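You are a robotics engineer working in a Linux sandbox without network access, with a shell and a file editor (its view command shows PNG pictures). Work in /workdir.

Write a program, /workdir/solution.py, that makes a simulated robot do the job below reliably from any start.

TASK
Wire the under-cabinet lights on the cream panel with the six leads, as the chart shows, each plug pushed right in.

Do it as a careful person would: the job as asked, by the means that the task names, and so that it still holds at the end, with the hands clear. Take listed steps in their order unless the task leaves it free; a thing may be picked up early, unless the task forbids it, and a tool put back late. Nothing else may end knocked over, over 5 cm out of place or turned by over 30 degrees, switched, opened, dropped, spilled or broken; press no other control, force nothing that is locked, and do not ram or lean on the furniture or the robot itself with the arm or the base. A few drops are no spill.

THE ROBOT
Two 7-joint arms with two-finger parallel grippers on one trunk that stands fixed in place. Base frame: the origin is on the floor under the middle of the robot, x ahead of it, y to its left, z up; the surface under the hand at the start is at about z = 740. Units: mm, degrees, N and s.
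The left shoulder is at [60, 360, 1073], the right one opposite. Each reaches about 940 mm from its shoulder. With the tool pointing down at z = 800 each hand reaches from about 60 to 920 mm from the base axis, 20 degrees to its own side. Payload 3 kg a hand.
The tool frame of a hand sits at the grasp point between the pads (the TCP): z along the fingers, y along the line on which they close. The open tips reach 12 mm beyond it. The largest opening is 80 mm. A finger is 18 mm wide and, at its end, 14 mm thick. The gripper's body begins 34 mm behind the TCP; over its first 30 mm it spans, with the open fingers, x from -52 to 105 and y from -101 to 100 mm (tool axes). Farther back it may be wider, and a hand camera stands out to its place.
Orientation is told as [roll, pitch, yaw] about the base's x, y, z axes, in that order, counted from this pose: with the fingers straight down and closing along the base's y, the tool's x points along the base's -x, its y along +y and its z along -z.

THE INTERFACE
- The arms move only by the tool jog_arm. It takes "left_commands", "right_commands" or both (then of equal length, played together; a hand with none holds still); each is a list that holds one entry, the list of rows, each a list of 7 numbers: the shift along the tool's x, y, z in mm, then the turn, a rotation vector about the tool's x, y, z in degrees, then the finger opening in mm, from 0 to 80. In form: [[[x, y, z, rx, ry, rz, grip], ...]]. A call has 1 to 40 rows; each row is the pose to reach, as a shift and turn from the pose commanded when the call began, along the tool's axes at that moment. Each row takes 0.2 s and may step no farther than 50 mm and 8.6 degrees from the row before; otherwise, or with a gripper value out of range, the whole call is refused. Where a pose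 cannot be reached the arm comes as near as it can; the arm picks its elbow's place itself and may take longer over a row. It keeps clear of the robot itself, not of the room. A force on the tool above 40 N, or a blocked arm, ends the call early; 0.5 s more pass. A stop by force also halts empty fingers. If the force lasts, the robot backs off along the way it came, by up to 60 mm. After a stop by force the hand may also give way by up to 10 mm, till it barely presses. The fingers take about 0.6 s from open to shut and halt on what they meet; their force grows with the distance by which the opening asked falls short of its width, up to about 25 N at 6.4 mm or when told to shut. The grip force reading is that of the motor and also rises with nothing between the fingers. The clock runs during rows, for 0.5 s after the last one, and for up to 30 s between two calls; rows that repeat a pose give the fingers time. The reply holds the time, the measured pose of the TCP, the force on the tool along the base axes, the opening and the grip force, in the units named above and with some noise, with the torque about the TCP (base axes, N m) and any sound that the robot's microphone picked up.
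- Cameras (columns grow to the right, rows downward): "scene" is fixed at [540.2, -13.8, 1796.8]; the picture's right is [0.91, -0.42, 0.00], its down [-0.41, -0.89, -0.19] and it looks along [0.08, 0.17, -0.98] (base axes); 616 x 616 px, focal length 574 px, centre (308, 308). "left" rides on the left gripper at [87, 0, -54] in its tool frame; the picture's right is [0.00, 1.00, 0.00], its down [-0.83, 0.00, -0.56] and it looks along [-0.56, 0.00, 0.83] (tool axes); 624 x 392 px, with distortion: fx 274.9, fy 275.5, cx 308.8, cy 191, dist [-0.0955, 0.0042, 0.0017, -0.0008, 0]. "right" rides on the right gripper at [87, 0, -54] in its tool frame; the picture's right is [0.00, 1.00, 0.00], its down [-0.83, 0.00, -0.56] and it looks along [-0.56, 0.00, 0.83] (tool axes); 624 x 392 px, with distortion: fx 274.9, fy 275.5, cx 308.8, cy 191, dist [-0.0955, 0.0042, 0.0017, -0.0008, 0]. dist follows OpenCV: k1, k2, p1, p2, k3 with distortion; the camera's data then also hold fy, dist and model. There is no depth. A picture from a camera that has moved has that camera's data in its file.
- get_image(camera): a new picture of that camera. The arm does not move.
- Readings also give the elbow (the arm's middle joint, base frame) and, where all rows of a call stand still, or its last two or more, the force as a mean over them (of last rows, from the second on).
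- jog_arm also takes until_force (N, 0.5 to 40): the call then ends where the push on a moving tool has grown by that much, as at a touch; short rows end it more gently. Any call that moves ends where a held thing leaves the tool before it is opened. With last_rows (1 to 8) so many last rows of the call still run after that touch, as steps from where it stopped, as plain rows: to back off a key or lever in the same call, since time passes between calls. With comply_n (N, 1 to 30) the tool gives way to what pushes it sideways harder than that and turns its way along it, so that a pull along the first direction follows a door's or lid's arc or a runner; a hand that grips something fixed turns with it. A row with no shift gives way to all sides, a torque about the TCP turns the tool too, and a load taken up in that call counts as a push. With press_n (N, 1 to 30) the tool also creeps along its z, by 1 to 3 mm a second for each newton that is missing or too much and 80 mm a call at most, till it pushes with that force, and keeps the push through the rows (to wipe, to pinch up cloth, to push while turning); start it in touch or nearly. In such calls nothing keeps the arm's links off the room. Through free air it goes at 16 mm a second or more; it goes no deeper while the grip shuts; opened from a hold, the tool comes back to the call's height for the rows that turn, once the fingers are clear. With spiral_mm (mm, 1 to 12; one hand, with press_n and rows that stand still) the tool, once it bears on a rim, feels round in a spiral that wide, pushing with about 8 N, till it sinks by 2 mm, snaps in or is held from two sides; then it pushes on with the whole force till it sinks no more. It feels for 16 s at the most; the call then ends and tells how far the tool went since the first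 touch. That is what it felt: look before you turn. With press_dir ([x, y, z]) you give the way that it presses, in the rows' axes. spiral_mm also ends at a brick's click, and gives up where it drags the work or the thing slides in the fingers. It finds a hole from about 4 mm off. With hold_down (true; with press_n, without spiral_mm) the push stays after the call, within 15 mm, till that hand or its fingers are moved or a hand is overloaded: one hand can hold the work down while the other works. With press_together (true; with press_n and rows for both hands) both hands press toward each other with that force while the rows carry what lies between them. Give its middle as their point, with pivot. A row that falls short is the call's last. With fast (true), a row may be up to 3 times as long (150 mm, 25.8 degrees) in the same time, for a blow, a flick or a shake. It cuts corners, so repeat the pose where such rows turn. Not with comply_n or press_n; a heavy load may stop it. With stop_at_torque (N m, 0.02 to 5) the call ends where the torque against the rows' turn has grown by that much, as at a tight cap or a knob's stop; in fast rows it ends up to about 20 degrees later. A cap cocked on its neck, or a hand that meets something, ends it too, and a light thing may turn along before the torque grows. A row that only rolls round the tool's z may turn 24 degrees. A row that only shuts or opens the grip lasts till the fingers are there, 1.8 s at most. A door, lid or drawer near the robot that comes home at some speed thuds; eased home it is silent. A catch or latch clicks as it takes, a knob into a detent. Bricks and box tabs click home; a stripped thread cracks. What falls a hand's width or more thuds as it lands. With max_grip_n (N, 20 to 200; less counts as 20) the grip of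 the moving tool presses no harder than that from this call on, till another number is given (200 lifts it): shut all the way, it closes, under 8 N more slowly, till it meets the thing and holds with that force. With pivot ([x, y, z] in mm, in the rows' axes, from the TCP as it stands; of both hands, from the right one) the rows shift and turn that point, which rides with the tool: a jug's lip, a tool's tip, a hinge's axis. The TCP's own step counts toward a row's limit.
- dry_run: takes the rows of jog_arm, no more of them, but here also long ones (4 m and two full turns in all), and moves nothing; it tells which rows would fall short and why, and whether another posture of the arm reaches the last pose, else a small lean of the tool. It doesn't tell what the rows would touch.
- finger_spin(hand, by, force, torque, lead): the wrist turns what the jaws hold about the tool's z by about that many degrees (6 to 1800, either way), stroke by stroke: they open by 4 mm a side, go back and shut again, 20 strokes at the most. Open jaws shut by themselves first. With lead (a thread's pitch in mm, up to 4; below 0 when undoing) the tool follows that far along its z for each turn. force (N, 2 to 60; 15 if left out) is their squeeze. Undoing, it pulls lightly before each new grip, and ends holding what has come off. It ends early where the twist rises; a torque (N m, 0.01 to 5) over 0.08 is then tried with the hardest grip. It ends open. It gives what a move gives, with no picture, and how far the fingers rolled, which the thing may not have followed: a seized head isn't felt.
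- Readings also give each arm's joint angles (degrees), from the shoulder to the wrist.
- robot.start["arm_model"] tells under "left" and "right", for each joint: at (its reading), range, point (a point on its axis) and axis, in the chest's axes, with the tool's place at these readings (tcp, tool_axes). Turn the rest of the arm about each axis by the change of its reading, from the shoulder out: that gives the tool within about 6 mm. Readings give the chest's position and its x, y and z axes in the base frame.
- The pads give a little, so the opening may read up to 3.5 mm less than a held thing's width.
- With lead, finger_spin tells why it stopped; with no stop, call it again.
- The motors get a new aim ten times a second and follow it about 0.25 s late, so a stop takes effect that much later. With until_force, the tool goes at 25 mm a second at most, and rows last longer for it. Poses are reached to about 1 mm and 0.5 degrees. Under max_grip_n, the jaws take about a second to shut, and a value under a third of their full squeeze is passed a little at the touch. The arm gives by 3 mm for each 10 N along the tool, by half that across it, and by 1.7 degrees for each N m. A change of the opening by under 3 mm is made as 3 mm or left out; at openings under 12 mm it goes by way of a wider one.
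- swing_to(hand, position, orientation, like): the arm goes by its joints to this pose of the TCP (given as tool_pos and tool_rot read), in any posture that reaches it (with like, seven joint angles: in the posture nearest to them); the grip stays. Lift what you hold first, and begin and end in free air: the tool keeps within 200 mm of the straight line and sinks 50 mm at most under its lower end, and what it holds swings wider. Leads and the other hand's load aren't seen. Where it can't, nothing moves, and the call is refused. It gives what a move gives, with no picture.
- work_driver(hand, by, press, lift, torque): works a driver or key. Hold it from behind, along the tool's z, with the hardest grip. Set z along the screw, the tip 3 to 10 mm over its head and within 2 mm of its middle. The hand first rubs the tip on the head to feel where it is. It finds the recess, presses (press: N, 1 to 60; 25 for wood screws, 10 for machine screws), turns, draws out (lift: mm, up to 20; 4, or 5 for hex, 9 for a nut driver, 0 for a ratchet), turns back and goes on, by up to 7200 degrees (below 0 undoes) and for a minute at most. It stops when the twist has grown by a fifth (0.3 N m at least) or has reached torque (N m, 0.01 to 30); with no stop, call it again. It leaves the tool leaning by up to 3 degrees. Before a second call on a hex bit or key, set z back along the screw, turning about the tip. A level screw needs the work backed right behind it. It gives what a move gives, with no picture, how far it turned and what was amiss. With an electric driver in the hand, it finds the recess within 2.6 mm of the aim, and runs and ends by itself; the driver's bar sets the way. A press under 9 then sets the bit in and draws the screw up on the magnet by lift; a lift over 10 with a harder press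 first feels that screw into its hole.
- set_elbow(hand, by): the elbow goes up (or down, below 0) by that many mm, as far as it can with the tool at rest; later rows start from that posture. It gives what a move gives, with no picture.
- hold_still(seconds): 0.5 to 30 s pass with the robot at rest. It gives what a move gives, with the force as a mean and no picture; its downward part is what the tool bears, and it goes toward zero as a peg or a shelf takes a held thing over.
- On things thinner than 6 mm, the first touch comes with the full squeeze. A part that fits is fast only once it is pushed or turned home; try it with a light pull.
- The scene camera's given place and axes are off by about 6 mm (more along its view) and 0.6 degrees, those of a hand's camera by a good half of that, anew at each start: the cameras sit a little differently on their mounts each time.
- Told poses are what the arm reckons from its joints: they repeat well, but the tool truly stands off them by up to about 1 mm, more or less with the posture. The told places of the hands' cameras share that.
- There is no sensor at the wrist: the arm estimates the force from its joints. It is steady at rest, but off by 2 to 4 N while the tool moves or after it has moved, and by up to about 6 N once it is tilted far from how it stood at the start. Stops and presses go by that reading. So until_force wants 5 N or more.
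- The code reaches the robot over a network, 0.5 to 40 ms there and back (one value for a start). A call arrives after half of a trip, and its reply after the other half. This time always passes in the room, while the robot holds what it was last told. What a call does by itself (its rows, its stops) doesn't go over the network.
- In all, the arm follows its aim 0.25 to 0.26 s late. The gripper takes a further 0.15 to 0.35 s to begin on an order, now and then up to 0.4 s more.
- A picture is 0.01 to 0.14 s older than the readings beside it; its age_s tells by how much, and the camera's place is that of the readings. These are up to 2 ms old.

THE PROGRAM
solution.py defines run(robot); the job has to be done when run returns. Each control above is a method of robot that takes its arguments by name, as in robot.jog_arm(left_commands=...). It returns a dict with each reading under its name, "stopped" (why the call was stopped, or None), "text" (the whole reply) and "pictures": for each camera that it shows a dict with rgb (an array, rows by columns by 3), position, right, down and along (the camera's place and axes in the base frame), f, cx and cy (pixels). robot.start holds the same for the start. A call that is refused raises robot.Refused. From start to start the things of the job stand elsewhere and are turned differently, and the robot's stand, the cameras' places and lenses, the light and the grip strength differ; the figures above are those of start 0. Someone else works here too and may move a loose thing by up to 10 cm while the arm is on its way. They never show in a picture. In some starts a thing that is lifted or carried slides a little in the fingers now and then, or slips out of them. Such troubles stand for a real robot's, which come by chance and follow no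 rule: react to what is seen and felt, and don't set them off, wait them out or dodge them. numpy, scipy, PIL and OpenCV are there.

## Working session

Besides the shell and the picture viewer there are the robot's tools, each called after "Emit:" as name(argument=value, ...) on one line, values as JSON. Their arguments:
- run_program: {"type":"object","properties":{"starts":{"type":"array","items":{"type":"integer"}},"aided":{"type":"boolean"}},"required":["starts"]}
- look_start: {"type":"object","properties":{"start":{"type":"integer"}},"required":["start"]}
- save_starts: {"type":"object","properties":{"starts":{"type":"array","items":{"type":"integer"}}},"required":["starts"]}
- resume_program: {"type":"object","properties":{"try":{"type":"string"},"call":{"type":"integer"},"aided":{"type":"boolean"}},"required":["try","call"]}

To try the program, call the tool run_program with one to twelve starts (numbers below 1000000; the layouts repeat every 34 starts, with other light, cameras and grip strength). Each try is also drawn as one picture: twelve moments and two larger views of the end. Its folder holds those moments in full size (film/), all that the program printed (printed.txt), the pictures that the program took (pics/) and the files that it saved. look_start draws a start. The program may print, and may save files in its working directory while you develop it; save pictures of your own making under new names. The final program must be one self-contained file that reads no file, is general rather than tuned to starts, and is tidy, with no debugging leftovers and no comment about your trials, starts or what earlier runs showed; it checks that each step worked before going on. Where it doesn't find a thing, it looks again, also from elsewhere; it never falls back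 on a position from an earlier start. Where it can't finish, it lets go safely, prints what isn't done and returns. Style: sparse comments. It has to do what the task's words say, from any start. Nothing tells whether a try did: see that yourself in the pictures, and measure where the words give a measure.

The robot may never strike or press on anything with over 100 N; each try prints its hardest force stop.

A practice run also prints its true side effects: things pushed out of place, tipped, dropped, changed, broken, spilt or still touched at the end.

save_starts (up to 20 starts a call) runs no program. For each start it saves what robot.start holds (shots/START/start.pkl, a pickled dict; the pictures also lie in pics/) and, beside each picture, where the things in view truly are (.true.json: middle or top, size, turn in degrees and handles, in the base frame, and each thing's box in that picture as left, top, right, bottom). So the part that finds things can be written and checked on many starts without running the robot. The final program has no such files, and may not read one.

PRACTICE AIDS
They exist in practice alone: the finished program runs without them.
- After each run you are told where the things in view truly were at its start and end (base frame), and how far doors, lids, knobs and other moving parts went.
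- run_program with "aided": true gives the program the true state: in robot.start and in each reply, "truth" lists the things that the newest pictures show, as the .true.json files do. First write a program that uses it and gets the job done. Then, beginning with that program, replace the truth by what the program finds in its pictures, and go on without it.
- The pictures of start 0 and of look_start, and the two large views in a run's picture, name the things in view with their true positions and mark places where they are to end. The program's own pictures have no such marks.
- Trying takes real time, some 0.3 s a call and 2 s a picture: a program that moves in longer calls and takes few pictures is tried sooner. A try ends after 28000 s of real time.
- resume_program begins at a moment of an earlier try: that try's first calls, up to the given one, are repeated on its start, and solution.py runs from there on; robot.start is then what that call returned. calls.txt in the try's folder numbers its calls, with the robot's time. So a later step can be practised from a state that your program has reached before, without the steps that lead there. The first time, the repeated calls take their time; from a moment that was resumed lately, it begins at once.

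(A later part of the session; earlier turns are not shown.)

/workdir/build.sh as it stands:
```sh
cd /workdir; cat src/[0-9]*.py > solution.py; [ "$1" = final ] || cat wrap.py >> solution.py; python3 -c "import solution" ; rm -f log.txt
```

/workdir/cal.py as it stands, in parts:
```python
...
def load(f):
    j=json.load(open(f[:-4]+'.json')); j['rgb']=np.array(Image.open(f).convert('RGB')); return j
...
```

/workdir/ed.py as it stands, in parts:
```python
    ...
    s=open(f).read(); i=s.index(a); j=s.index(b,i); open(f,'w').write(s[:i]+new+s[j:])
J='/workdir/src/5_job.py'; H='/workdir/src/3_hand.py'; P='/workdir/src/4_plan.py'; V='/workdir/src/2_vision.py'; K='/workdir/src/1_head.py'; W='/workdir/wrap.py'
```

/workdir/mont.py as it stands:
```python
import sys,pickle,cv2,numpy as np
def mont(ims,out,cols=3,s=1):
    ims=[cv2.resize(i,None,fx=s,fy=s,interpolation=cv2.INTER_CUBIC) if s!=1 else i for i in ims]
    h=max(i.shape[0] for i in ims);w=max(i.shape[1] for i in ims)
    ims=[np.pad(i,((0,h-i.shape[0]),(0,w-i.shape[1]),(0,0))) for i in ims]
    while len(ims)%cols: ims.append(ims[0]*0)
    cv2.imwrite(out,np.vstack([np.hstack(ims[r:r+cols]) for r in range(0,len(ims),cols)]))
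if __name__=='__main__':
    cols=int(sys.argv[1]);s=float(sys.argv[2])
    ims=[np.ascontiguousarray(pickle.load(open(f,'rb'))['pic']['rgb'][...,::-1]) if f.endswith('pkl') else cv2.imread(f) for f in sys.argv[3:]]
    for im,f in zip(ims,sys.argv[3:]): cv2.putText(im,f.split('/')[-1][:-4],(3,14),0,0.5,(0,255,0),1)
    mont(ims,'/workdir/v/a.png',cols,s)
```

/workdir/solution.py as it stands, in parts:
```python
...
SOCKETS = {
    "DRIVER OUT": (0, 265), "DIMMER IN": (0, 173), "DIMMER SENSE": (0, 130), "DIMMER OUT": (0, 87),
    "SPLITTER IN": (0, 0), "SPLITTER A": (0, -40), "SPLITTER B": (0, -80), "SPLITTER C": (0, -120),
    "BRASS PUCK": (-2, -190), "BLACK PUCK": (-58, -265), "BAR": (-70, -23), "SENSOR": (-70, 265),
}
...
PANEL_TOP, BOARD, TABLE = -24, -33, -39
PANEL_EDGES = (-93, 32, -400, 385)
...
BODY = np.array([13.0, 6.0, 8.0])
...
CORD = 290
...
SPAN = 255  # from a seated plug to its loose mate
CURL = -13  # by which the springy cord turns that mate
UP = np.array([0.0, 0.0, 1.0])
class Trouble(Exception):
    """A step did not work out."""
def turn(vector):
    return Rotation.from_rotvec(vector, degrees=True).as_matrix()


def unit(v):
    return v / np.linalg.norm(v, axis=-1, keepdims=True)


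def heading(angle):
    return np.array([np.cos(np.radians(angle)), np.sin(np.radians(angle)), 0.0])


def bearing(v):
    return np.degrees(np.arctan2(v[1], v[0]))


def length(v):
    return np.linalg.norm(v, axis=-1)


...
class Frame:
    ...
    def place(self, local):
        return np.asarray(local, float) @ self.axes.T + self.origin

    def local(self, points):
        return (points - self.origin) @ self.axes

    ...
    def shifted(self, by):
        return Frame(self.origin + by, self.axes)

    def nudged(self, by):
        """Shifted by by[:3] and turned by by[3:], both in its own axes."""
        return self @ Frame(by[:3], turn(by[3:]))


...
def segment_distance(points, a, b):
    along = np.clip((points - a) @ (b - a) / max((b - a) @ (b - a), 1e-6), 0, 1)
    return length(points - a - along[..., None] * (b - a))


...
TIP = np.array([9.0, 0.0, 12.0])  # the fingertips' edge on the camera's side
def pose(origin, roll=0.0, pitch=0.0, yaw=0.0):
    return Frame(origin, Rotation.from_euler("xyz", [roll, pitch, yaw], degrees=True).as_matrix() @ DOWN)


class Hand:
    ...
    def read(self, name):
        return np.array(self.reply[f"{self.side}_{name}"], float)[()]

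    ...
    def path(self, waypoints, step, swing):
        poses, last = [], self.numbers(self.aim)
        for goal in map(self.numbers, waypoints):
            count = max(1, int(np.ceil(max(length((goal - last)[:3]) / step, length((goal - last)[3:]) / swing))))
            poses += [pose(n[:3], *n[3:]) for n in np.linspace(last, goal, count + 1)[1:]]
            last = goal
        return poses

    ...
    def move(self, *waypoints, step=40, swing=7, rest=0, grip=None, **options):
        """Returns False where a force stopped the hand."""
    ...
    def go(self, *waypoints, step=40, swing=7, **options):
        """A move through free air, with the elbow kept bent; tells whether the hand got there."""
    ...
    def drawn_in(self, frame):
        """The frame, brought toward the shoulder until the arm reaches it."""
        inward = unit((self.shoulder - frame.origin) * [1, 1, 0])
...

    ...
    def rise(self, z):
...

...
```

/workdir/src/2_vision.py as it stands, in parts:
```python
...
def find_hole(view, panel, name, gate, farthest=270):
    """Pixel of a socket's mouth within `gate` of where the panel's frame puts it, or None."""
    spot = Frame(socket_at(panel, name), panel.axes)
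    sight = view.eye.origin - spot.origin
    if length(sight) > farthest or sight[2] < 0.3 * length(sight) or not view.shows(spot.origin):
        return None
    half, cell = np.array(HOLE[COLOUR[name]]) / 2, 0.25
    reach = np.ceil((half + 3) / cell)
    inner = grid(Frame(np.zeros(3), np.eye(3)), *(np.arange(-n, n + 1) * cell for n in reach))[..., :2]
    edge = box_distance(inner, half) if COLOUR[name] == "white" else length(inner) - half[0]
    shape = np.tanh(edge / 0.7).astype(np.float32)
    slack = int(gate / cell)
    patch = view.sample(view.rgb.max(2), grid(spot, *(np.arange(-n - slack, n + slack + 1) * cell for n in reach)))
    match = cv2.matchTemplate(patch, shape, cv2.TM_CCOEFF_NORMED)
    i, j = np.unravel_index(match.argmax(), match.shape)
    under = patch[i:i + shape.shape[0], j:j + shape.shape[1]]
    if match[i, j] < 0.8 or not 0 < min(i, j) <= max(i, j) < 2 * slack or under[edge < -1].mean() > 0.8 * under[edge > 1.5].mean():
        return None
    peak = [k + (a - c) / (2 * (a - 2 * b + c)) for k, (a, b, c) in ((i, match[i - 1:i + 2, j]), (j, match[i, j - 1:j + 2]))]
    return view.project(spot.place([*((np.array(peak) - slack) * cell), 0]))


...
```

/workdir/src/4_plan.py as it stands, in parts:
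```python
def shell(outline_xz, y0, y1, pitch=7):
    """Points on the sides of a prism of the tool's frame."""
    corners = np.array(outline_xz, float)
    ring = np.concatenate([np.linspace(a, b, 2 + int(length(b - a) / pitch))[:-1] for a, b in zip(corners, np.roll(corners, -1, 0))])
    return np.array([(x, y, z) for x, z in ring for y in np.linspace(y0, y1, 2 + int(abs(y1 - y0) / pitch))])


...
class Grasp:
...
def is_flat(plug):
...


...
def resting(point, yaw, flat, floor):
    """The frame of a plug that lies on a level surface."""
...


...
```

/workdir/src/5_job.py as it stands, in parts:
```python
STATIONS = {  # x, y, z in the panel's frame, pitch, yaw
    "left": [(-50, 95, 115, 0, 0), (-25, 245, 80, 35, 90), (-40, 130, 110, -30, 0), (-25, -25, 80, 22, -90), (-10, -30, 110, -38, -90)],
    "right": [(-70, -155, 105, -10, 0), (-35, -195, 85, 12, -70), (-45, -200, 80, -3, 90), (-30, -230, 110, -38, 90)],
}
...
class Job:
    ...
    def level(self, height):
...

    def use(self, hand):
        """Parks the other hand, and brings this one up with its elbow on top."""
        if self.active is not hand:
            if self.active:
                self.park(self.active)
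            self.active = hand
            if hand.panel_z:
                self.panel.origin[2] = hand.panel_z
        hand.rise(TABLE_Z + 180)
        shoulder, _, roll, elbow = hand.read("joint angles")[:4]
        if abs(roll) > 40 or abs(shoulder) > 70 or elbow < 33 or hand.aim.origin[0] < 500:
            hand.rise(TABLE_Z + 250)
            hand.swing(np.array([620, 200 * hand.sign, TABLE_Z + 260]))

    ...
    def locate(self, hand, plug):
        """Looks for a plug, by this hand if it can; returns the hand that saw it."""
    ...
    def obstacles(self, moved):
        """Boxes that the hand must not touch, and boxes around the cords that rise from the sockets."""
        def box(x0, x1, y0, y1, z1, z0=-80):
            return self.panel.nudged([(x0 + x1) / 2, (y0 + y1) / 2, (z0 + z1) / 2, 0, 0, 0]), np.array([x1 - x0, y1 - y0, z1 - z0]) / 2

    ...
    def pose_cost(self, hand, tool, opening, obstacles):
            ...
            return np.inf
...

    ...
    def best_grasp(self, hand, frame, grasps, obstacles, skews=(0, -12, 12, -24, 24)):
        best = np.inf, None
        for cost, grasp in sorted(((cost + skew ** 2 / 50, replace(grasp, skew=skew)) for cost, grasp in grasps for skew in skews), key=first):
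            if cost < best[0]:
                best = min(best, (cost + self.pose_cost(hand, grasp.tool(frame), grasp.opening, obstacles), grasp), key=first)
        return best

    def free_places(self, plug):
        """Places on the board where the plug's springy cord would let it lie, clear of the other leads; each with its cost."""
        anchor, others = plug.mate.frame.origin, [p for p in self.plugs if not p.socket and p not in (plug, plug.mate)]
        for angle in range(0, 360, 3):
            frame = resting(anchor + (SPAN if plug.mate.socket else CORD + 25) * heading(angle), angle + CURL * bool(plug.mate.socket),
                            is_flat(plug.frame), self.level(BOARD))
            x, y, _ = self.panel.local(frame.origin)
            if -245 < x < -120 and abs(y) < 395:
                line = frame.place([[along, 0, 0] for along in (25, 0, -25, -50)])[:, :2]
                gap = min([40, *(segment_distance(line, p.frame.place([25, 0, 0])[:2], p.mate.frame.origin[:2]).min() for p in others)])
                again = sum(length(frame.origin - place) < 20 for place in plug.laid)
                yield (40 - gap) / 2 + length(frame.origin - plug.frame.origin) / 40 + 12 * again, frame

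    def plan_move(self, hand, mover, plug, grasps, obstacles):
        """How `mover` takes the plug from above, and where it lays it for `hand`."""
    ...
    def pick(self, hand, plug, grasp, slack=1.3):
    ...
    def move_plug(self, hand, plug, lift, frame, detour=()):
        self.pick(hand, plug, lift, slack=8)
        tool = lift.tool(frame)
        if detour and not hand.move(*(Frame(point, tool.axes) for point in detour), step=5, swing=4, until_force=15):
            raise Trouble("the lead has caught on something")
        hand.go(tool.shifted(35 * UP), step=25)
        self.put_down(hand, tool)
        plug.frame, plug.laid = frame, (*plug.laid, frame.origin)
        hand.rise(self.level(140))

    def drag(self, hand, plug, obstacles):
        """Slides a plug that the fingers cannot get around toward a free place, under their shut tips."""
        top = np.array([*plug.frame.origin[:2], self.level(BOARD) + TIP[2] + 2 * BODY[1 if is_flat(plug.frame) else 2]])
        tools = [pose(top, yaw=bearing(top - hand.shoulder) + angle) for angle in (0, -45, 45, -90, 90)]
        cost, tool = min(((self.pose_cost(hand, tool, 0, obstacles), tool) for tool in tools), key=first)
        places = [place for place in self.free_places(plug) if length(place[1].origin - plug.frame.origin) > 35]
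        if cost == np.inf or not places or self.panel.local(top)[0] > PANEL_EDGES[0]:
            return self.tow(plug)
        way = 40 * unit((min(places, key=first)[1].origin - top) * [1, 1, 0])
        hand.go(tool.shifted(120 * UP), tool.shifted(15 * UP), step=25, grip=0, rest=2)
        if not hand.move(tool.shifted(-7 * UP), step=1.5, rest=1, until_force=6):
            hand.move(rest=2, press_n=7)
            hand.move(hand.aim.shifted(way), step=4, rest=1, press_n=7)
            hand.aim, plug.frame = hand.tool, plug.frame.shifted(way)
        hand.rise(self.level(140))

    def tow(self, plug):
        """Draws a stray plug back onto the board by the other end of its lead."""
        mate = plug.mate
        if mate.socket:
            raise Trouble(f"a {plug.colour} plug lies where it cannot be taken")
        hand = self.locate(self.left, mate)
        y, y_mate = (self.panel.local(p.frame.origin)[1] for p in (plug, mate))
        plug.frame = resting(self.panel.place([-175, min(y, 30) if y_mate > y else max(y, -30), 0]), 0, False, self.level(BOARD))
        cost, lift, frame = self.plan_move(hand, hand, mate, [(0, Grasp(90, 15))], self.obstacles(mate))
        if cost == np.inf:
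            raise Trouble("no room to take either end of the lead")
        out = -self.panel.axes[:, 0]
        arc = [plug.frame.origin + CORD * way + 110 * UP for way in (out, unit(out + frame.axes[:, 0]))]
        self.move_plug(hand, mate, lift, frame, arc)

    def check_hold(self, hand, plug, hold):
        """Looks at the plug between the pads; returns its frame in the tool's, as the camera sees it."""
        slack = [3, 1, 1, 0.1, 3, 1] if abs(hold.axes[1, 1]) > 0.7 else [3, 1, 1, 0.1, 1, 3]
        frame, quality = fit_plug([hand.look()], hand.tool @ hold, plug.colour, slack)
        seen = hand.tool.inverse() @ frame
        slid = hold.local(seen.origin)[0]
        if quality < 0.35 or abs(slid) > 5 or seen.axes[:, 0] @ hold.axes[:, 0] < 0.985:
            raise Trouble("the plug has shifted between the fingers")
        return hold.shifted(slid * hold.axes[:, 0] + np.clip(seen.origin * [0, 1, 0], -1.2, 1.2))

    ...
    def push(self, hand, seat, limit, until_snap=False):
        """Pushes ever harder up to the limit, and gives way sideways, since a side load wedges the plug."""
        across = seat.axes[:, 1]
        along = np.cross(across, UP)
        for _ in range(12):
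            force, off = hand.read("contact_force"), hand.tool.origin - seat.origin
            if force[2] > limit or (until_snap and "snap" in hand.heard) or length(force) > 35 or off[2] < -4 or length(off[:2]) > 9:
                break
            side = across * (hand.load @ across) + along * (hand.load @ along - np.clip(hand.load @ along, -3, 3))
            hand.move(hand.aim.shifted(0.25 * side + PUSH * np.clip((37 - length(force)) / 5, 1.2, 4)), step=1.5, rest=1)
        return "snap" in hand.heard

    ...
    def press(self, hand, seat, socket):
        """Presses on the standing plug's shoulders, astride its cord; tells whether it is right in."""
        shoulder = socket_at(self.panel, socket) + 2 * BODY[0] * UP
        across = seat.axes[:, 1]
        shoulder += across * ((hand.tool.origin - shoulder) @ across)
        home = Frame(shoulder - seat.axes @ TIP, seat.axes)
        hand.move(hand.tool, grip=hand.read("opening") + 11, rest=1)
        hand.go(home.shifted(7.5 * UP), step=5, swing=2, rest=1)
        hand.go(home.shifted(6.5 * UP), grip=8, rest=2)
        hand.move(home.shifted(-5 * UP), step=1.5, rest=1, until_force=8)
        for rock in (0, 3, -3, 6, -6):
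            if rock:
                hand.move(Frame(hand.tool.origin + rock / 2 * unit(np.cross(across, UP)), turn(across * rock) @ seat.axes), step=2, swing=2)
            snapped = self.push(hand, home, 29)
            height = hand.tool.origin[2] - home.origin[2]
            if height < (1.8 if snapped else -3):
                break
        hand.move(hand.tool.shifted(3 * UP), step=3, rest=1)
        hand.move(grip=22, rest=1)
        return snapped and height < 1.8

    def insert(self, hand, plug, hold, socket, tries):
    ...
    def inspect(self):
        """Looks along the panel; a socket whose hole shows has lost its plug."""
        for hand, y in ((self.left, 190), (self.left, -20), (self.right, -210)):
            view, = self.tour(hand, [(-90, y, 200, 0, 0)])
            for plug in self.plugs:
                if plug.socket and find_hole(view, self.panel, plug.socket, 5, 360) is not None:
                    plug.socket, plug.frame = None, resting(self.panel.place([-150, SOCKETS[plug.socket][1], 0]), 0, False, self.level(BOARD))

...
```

```bash
cd /workdir && cat pm.py; ls runs/037_start126/pics | grep scene | head -20; python3 - <<'E'
import pickle, numpy as np
ev = pickle.load(open("/workdir/runs/037_start126/ev.pkl", "rb"))
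for e in ev:
    if e[0]=="pic" and e[2]=="scene" and e[1] in (114,133,141): print(e[1], e[4])
E
```

```text
"""python3 pm.py run cols scale n1 n2 ... : montage of pictures by call number"""
import sys,re,glob,cv2,os
from mont import mont
def pics(run):
    ns=[int(l[1:].split()[0]) for l in open(f'{run}/log.txt') if '] PIC ' in l]
    fs=sorted([f for f in glob.glob(f'{run}/pics/*.png')],key=lambda f:int(os.path.basename(f).split('_')[0]))
    fs=fs[len(fs)-len(ns):]
    return dict(zip(ns,fs))
if __name__=='__main__':
    run='runs/'+sys.argv[1]; m=pics(run); ims=[]
    ns=sys.argv[4:]
    if ns==['scene']: ns=[n for n in m if 'scene' in m[n]]
    for n in ns:
        im=cv2.imread(m[int(n)]); cv2.putText(im,str(n),(3,14),0,0.5,(0,255,0),1); ims.append(im)
    mont(ims,'v/a.png',int(sys.argv[2]),float(sys.argv[3]))
000_scene.json
000_scene.png
003_scene.json
003_scene.png
004_scene.json
004_scene.png
018_scene.json
018_scene.png
034_scene.json
034_scene.png
040_scene.json
040_scene.png
047_scene.json
047_scene.png
052_scene.json
052_scene.png
063_scene.json
063_scene.png
096_scene.json
096_scene.png
114 [{'name': 'red supply lead', 'centre': [570.0, 345.0, 749.0], 'corners': [[570.0, 490.0, 754.0], [570.0, 490.0, 754.0], [570.0, 200.0, 754.0], [570.0, 200.0, 754.0]], 'top_z': 754.0}, {'name': 'red supply plug', 'centre': [570.0, 511.0, 754.0], 'size': [16.0, 12.0, 44.0], 'yaw': 65.0, 'tilt': 90, 'foot_top_z': [746.0, 762.0]}, {'name': 'red supply plug', 'centre': [570.0, 179.0, 754.0], 'size': [16.0, 12.0, 44.0], 'yaw': 14.0, 'tilt': 90, 'foot_top_z': [746.0, 762.0]}, {'name': 'red supply lead', 'centre': [622.0, 345.0, 749.0], 'corners': [[622.0, 490.0, 754.0], [622.0, 490.0, 754.0], [622.0, 200.0, 754.0], [622.0, 200.0, 754.0]], 'top_z': 754.0}, {'name': 'red supply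 plug', 'centre': [622.0, 511.0, 754.0], 'size': [16.0, 12.0, 44.0], 'yaw': 66.0, 'tilt': 90, 'foot_top_z': [746.0, 762.0]}, {'name': 'red supply plug', 'centre': [622.0, 179.0, 754.0], 'size': [16.0, 12.0, 44.0], 'yaw': 13.0, 'tilt': 90, 'foot_top_z': [746.0, 762.0]}, {'name': 'grey sensor lead', 'centre': [674.0, 345.0, 749.0], 'corners': [[674.0, 490.0, 754.0], [674.0, 490.0, 754.0], [674.0, 200.0, 754.0], [674.0, 200.0, 754.0]], 'top_z': 754.0}, {'name': 'grey sensor plug', 'centre': [674.0, 513.0, 754.0], 'size': [16.0, 12.0, 48.0], 'yaw': 111.0, 'tilt': 90, 'foot_top_z': [746.0, 762.0]}, {'name': 'grey sensor plug', 'centre': [674.0, 177.0, 754.0], 'size': [16.0, 12.0, 48.0], 'yaw': -4.0, 'tilt': 90, 'foot_top_z': [746.0, 762.0]}, {'name': 'white lamp lead', 'centre': [570.0, -85.0, 749.0], 'corners': [[570.0, 60.0, 754.0], [570.0, 60.0, 754.0], [570.0, -230.0, 754.0], [570.0, -230.0, 754.0]], 'top_z': 754.0}, {'name': 'white lamp plug', 'centre': [570.0, 80.0, 754.0], 'size': [16.0, 12.0, 43.0], 'yaw': 70.0, 'tilt': 90, 'foot_top_z': [746.0, 762.0]}, {'name': 'white lamp plug', 'centre': [570.0, -250.0, 754.0], 'size': [16.0, 12.0, 43.0], 'yaw': -77.0, 'tilt': 90, 'foot_top_z': [746.0, 762.0]}, {'name': 'white lamp lead', 'centre': [759.0, -27.0, 768.0], 'corners': [[859.0, 69.0, 772.0], [859.0, 69.0, 772.0], [671.0, -140.0, 754.0], [671.0, -140.0, 754.0]], 'top_z': 784.0}, {'name': 'white lamp plug', 'centre': [862.0, 86.0, 761.0], 'size': [16.0, 12.0, 43.0], 'yaw': -178.0, 'tilt': 56, 'foot_top_z': [741.0, 780.0]}, {'name': 'white lamp plug', 'centre': [659.0, -156.0, 754.0], 'size': [16.0, 12.0, 43.0], 'yaw': -42.0, 'tilt': 90, 'foot_top_z': [746.0, 762.0]}, {'name': 'white lamp lead', 'centre': [767.0, -87.0, 794.0], 'corners': [[815.0, 15.0, 811.0], [815.0, 15.0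, 811.0], [695.0, -197.0, 754.0], [695.0, -197.0, 754.0]], 'top_z': 836.0}]
133 [{'name': 'red supply lead', 'centre': [493.0, 389.0, 749.0], 'corners': [[526.0, 530.0, 754.0], [526.0, 530.0, 754.0], [471.0, 246.0, 754.0], [471.0, 246.0, 754.0]], 'top_z': 754.0}, {'name': 'red supply plug', 'centre': [531.0, 550.0, 754.0], 'size': [16.0, 12.0, 44.0], 'yaw': 144.0, 'tilt': 90, 'foot_top_z': [746.0, 762.0]}, {'name': 'red supply plug', 'centre': [469.0, 226.0, 754.0], 'size': [16.0, 12.0, 44.0], 'yaw': -12.0, 'tilt': 90, 'foot_top_z': [746.0, 762.0]}, {'name': 'red supply lead', 'centre': [543.0, 376.0, 749.0], 'corners': [[575.0, 517.0, 754.0], [575.0, 517.0, 754.0], [520.0, 234.0, 754.0], [520.0, 234.0, 754.0]], 'top_z': 754.0}, {'name': 'red supply plug', 'centre': [581.0, 537.0, 754.0], 'size': [16.0, 12.0, 44.0], 'yaw': 151.0, 'tilt': 90, 'foot_top_z': [746.0, 762.0]}, {'name': 'red supply plug', 'centre': [518.0, 213.0, 754.0], 'size': [16.0, 12.0, 44.0], 'yaw': 94.0, 'tilt': 90, 'foot_top_z': [746.0, 762.0]}, {'name': 'grey sensor lead', 'centre': [593.0, 363.0, 749.0], 'corners': [[625.0, 504.0, 754.0], [625.0, 504.0, 754.0], [570.0, 221.0, 754.0], [570.0, 221.0, 754.0]], 'top_z': 754.0}, {'name': 'grey sensor plug', 'centre': [631.0, 526.0, 754.0], 'size': [16.0, 12.0, 48.0], 'yaw': 177.0, 'tilt': 90, 'foot_top_z': [746.0, 762.0]}, {'name': 'grey sensor plug', 'centre': [569.0, 198.0, 754.0], 'size': [16.0, 12.0, 48.0], 'yaw': -69.0, 'tilt': 90, 'foot_top_z': [746.0, 762.0]}, {'name': 'white lamp lead', 'centre': [410.0, -46.0, 749.0], 'corners': [[445.0, 94.0, 754.0], [445.0, 94.0, 754.0], [417.0, -186.0, 754.0], [417.0, -186.0, 754.0]], 'top_z': 754.0}, {'name': 'white lamp plug', 'centre': [454.0, 112.0, 754.0], 'size': [16.0, 12.0, 43.0], 'yaw': -177.0, 'tilt':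 90, 'foot_top_z': [746.0, 762.0]}, {'name': 'white lamp plug', 'centre': [421.0, -206.0, 754.0], 'size': [16.0, 12.0, 43.0], 'yaw': 6.0, 'tilt': 90, 'foot_top_z': [746.0, 762.0]}, {'name': 'white lamp lead', 'centre': [583.0, -80.0, 780.0], 'corners': [[627.0, 43.0, 793.0], [617.0, 36.0, 795.0], [607.0, -206.0, 756.0], [607.0, -206.0, 756.0]], 'top_z': 796.0}, {'name': 'white lamp plug', 'centre': [643.0, 54.0, 788.0], 'size': [16.0, 12.0, 43.0], 'yaw': -143.0, 'tilt': 78, 'foot_top_z': [776.0, 801.0]}, {'name': 'white lamp plug', 'centre': [621.0, -220.0, 751.0], 'size': [16.0, 12.0, 43.0], 'yaw': -44.0, 'tilt': 75, 'foot_top_z': [738.0, 764.0]}, {'name': 'white lamp lead', 'centre': [537.0, -74.0, 784.0], 'corners': [[615.0, 10.0, 811.0], [615.0, 10.0, 811.0], [448.0, -173.0, 754.0], [448.0, -173.0, 754.0]], 'top_z': 832.0}]
141 [{'name': 'red supply lead', 'centre': [493.0, 389.0, 749.0], 'corners': [[526.0, 530.0, 754.0], [526.0, 530.0, 754.0], [471.0, 246.0, 754.0], [471.0, 246.0, 754.0]], 'top_z': 754.0}, {'name': 'red supply plug', 'centre': [531.0, 550.0, 754.0], 'size': [16.0, 12.0, 44.0], 'yaw': 144.0, 'tilt': 90, 'foot_top_z': [746.0, 762.0]}, {'name': 'red supply plug', 'centre': [469.0, 226.0, 754.0], 'size': [16.0, 12.0, 44.0], 'yaw': -12.0, 'tilt': 90, 'foot_top_z': [746.0, 762.0]}, {'name': 'red supply lead', 'centre': [543.0, 376.0, 749.0], 'corners': [[575.0, 517.0, 754.0], [575.0, 517.0, 754.0], [520.0, 234.0, 754.0], [520.0, 234.0, 754.0]], 'top_z': 754.0}, {'name': 'red supply plug', 'centre': [581.0, 537.0, 754.0], 'size': [16.0, 12.0, 44.0], 'yaw': 151.0, 'tilt': 90, 'foot_top_z': [746.0, 762.0]}, {'name': 'red supply plug', 'centre': [518.0, 213.0, 754.0], 'size': [16.0, 12.0, 44.0], 'yaw': 94.0, 'tilt': 90, 'foot_top_z': [746.0, 762.0]}, {'name':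 'grey sensor lead', 'centre': [593.0, 363.0, 749.0], 'corners': [[625.0, 504.0, 754.0], [625.0, 504.0, 754.0], [570.0, 221.0, 754.0], [570.0, 221.0, 754.0]], 'top_z': 754.0}, {'name': 'grey sensor plug', 'centre': [631.0, 526.0, 754.0], 'size': [16.0, 12.0, 48.0], 'yaw': 177.0, 'tilt': 90, 'foot_top_z': [746.0, 762.0]}, {'name': 'grey sensor plug', 'centre': [569.0, 198.0, 754.0], 'size': [16.0, 12.0, 48.0], 'yaw': -69.0, 'tilt': 90, 'foot_top_z': [746.0, 762.0]}, {'name': 'white lamp lead', 'centre': [410.0, -46.0, 749.0], 'corners': [[445.0, 94.0, 754.0], [445.0, 94.0, 754.0], [417.0, -186.0, 754.0], [417.0, -186.0, 754.0]], 'top_z': 754.0}, {'name': 'white lamp plug', 'centre': [454.0, 112.0, 754.0], 'size': [16.0, 12.0, 43.0], 'yaw': -177.0, 'tilt': 90, 'foot_top_z': [746.0, 762.0]}, {'name': 'white lamp plug', 'centre': [421.0, -206.0, 754.0], 'size': [16.0, 12.0, 43.0], 'yaw': 6.0, 'tilt': 90, 'foot_top_z': [746.0, 762.0]}, {'name': 'white lamp lead', 'centre': [583.0, -80.0, 780.0], 'corners': [[627.0, 43.0, 793.0], [617.0, 36.0, 795.0], [607.0, -206.0, 756.0], [607.0, -206.0, 756.0]], 'top_z': 796.0}, {'name': 'white lamp plug', 'centre': [643.0, 54.0, 788.0], 'size': [16.0, 12.0, 43.0], 'yaw': -143.0, 'tilt': 78, 'foot_top_z': [776.0, 801.0]}, {'name': 'white lamp plug', 'centre': [621.0, -220.0, 751.0], 'size': [16.0, 12.0, 43.0], 'yaw': -43.0, 'tilt': 75, 'foot_top_z': [738.0, 764.0]}, {'name': 'white lamp lead', 'centre': [537.0, -74.0, 784.0], 'corners': [[615.0, 10.0, 811.0], [615.0, 10.0, 811.0], [448.0, -173.0, 754.0], [448.0, -173.0, 754.0]], 'top_z': 832.0}]
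```

```bash
cd /workdir && python3 pm.py 037_start126 2 1.0 114 133; sh build.sh final; python3 -m pyflakes solution.py 2>&1 | head; python3 - <<'E'
import ast,re
src=open('/workdir/solution.py').read(); t=ast.parse(src)
names=set()
for n in ast.walk(t):
    if isinstance(n,(ast.FunctionDef,ast.ClassDef)): names.add(n.name)
for n in t.body:
    if isinstance(n,ast.Assign):
        for x in ast.walk(n):
            if isinstance(x,ast.Name) and isinstance(x.ctx,ast.Store): names.add(x.id)
    if isinstance(n,(ast.Import,ast.ImportFrom)):
        names|={a.asname or a.name for a in n.names}
print([n for n in names if len(re.findall(r'\b'+n+r'\b',src))<2])
L=src.splitlines(); print(len(L), [(i+1,len(l)) for i,l in enumerate(L) if len(l)>130])
E
```

```text
python3.13: No module named pyflakes
['run', '__matmul__']
1166 [(245, 131), (520, 133), (606, 136), (799, 135), (840, 143), (849, 135), (854, 136), (973, 133), (1015, 140), (1140, 142)]
```

View /workdir/v/a.png

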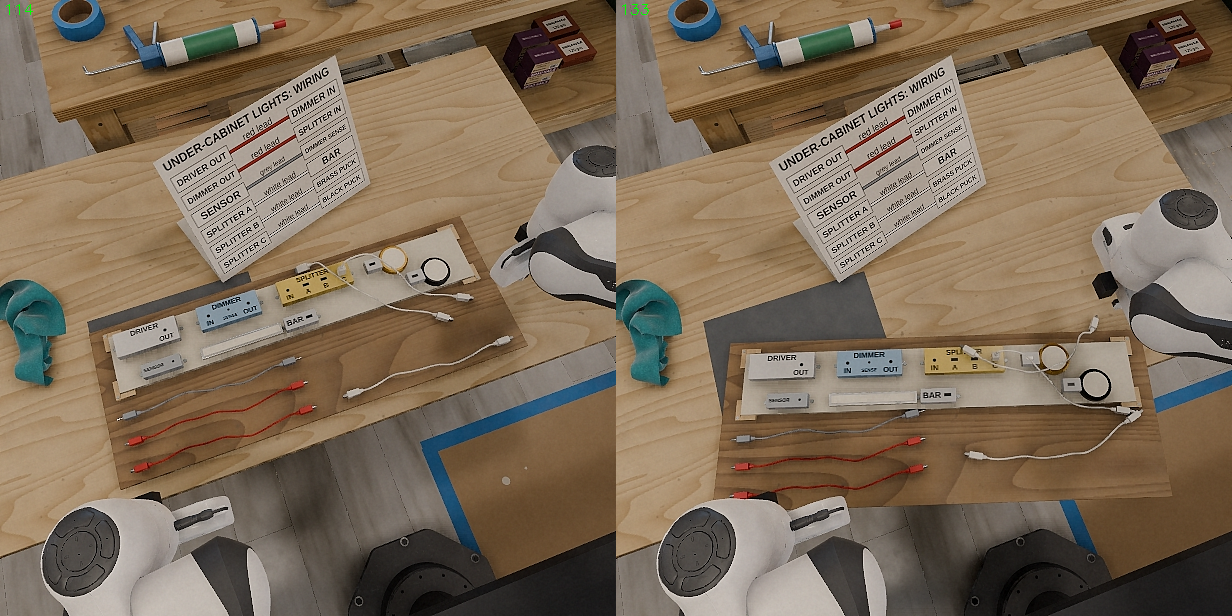

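```bash
cd /workdir && cp -r src src_037 && cat ed.py && python3 - <<'E'
import sys; sys.path.insert(0,'/workdir')
def sub(f,a,b):
    s=open(f).read(); assert s.count(a)==1,(s.count(a),a); open(f,'w').write(s.replace(a,b))
def between(f,a,b,new):
    s=open(f).read(); i=s.index(a); j=s.index(b,i); open(f,'w').write(s[:i]+new+s[j:])
J='src/5_job.py'
between(J,'    def drag(self','    def check_hold','''    def drag(self, hand, plug, obstacles):
        """Slides a plug that the fingers cannot get around toward a free place, under their shut tips, if there is room."""
        top = np.array([*plug.frame.origin[:2], self.level(BOARD) + TIP[2] + 2 * BODY[1 if is_flat(plug.frame) else 2]])
        places = [place for place in self.free_places(plug) if length(place[1].origin - plug.frame.origin) > 35]
        if not places or self.panel.local(top)[0] > PANEL_EDGES[0]:
            return False
        way = 40 * unit((min(places, key=first)[1].origin - top) * [1, 1, 0])
        tools = [pose(top, yaw=bearing(top - hand.shoulder) + angle) for angle in (0, -45, 45, -90, 90)]
        costs = [sum(self.pose_cost(hand, at, 0, obstacles) for at in (tool, tool.shifted(way))) for tool in tools]
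        cost, tool = min(zip(costs, tools), key=first)
        if cost == np.inf:
            return False
        hand.go(tool.shifted(120 * UP), tool.shifted(15 * UP), step=25, grip=0, rest=2)
        if not hand.move(tool.shifted(-7 * UP), step=1.5, rest=1, until_force=6):
            hand.move(rest=2, press_n=7)
            hand.move(hand.aim.shifted(way), step=4, rest=1, press_n=7)
            hand.aim, plug.frame = hand.tool, plug.frame.shifted(way)
        hand.rise(self.level(140))
        return True

    def tow(self, plug):
        """Lifts a stray plug back by the other end of its lead; a level pull could drag the board along."""
        mate = plug.mate
        if mate.socket:
            raise Trouble(f"a {plug.colour} plug lies where it cannot be taken")
        hand = self.locate(self.left, mate)
        y, y_mate = (self.panel.local(p.frame.origin)[1] for p in (plug, mate))
        stray, goal = plug.frame, self.on_board(-175, min(y, 30) if y_mate > y else max(y, -30))
        plug.frame = goal
        cost, lift, frame = self.plan_move(hand, hand, mate, [(0, Grasp(90, 15))], self.obstacles(mate))
        plug.frame = stray
        if cost < np.inf:
            high = (CORD + 100) * UP
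            arc = [stray.origin + high, goal.origin + high, goal.origin + 0.7 * CORD * (frame.axes[:, 0] + UP)]
            self.move_plug(hand, mate, lift, frame, arc)
            plug.frame = goal
        elif not self.drag(hand, mate, self.obstacles(mate)):
            raise Trouble("no room to take either end of the lead")

''')
sub(J,'''        if detour and not hand.move(*(Frame(point, tool.axes) for point in detour), step=5, swing=4, until_force=15):''',
'''        way = [hand.drawn_in(Frame(point, tool.axes)) for point in detour]
        if way and not hand.move(*way, step=5, swing=4, until_force=10):''')
sub(J,'''        if cost == np.inf:
            return self.drag(mover, plug, obstacles)
        self.insert(hand, plug, self.pick(hand, plug, grasp), socket, tries)''','''        if cost < np.inf:
            self.insert(hand, plug, self.pick(hand, plug, grasp), socket, tries)
        elif not self.drag(mover, plug, obstacles):
            self.tow(plug)''')
sub(J,'''    def use(self, hand):''','''    def on_board(self, x, y):
        return resting(self.panel.place([x, y, 0]), 0, False, self.level(BOARD))

    def use(self, hand):''')
sub(J,'''None, resting(self.panel.place([-150, SOCKETS[plug.socket][1], 0]), 0, False, self.level(BOARD))''','''None, self.on_board(-150, SOCKETS[plug.socket][1])''')
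# long lines
sub(J,'''    "left": [(-50, 95, 115, 0, 0), (-25, 245, 80, 35, 90), (-40, 130, 110, -30, 0), (-25, -25, 80, 22, -90), (-10, -30, 110, -38, -90)],''',
'''    "left": [(-50, 95, 115, 0, 0), (-25, 245, 80, 35, 90), (-40, 130, 110, -30, 0), (-25, -25, 80, 22, -90),
             (-10, -30, 110, -38, -90)],''')
sub(J,'''            return self.panel.nudged([(x0 + x1) / 2, (y0 + y1) / 2, (z0 + z1) / 2, 0, 0, 0]), np.array([x1 - x0, y1 - y0, z1 - z0]) / 2''',
'''            low, high = np.array([[x0, y0, z0], [x1, y1, z1]])
            return self.panel.nudged([*(low + high) / 2, 0, 0, 0]), (high - low) / 2''')
sub(J,'''        for cost, grasp in sorted(((cost + skew ** 2 / 50, replace(grasp, skew=skew)) for cost, grasp in grasps for skew in skews), key=first):
''','''        options = [(cost + skew ** 2 / 50, replace(grasp, skew=skew)) for cost, grasp in grasps for skew in skews]
        for cost, grasp in sorted(options, key=first):
''')
sub(J,'''        for angle in range(0, 360, 3):
            frame = resting(anchor + (SPAN if plug.mate.socket else CORD + 25) * heading(angle), angle + CURL * bool(plug.mate.socket),
                            is_flat(plug.frame), self.level(BOARD))
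''','''        span, curl = (SPAN, CURL) if plug.mate.socket else (CORD + 25, 0)
        for angle in range(0, 360, 3):
            frame = resting(anchor + span * heading(angle), angle + curl, is_flat(plug.frame), self.level(BOARD))
''')
sub(J,'''                gap = min([40, *(segment_distance(line, p.frame.place([25, 0, 0])[:2], p.mate.frame.origin[:2]).min() for p in others)])
''','''                leads = [(p.frame.place([25, 0, 0])[:2], p.mate.frame.origin[:2]) for p in others]
                gap = min([40, *(segment_distance(line, *ends).min() for ends in leads)])
''')
sub(J,'''            if force[2] > limit or (until_snap and "snap" in hand.heard) or length(force) > 35 or off[2] < -4 or length(off[:2]) > 9:
''','''            astray = length(force) > 35 or off[2] < -4 or length(off[:2]) > 9
            if force[2] > limit or astray or (until_snap and "snap" in hand.heard):
''')
sub(J,'''                hand.move(Frame(hand.tool.origin + rock / 2 * unit(np.cross(across, UP)), turn(across * rock) @ seat.axes), step=2, swing=2)
''','''                rocked = Frame(hand.tool.origin + rock / 2 * unit(np.cross(across, UP)), turn(across * rock) @ seat.axes)
                hand.move(rocked, step=2, swing=2)
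''')
V='src/2_vision.py'
sub(V,'''    if match[i, j] < 0.8 or not 0 < min(i, j) <= max(i, j) < 2 * slack or under[edge < -1].mean() > 0.8 * under[edge > 1.5].mean():
''','''    dark = under[edge < -1].mean() <= 0.8 * under[edge > 1.5].mean()
    if match[i, j] < 0.8 or not 0 < min(i, j) <= max(i, j) < 2 * slack or not dark:
''')
sub('src/4_plan.py','''    ring = np.concatenate([np.linspace(a, b, 2 + int(length(b - a) / pitch))[:-1] for a, b in zip(corners, np.roll(corners, -1, 0))])
''','''    sides = zip(corners, np.roll(corners, -1, 0))
    ring = np.concatenate([np.linspace(a, b, 2 + int(length(b - a) / pitch))[:-1] for a, b in sides])
''')
E
cat build.sh; sh build.sh final; awk 'length>130{print FILENAME": "FNR": "$0}' solution.py; python3 -c "import solution"; grep -n "^from\|^import" solution.py
```

```text
def sub(f,a,b):
    s=open(f).read(); assert s.count(a)==1,(f,a,s.count(a)); open(f,'w').write(s.replace(a,b))
def between(f,a,b,new):
    s=open(f).read(); i=s.index(a); j=s.index(b,i); open(f,'w').write(s[:i]+new+s[j:])
J='/workdir/src/5_job.py'; H='/workdir/src/3_hand.py'; P='/workdir/src/4_plan.py'; V='/workdir/src/2_vision.py'; K='/workdir/src/1_head.py'; W='/workdir/wrap.py'
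cd /workdir; cat src/[0-9]*.py > solution.py; [ "$1" = final ] || cat wrap.py >> solution.py; python3 -c "import solution" ; rm -f log.txt
2:import itertools
3:from contextlib import suppress
4:from dataclasses import dataclass, replace
6:import cv2
7:import numpy as np
8:from scipy.optimize import least_squares, linear_sum_assignment
9:from scipy.spatial.transform import Rotation
```

```bash
cd /workdir && sh build.sh && grep -n "^DROPS" solution.py
```

```text
1279:DROPS = 2; _drops = None
```

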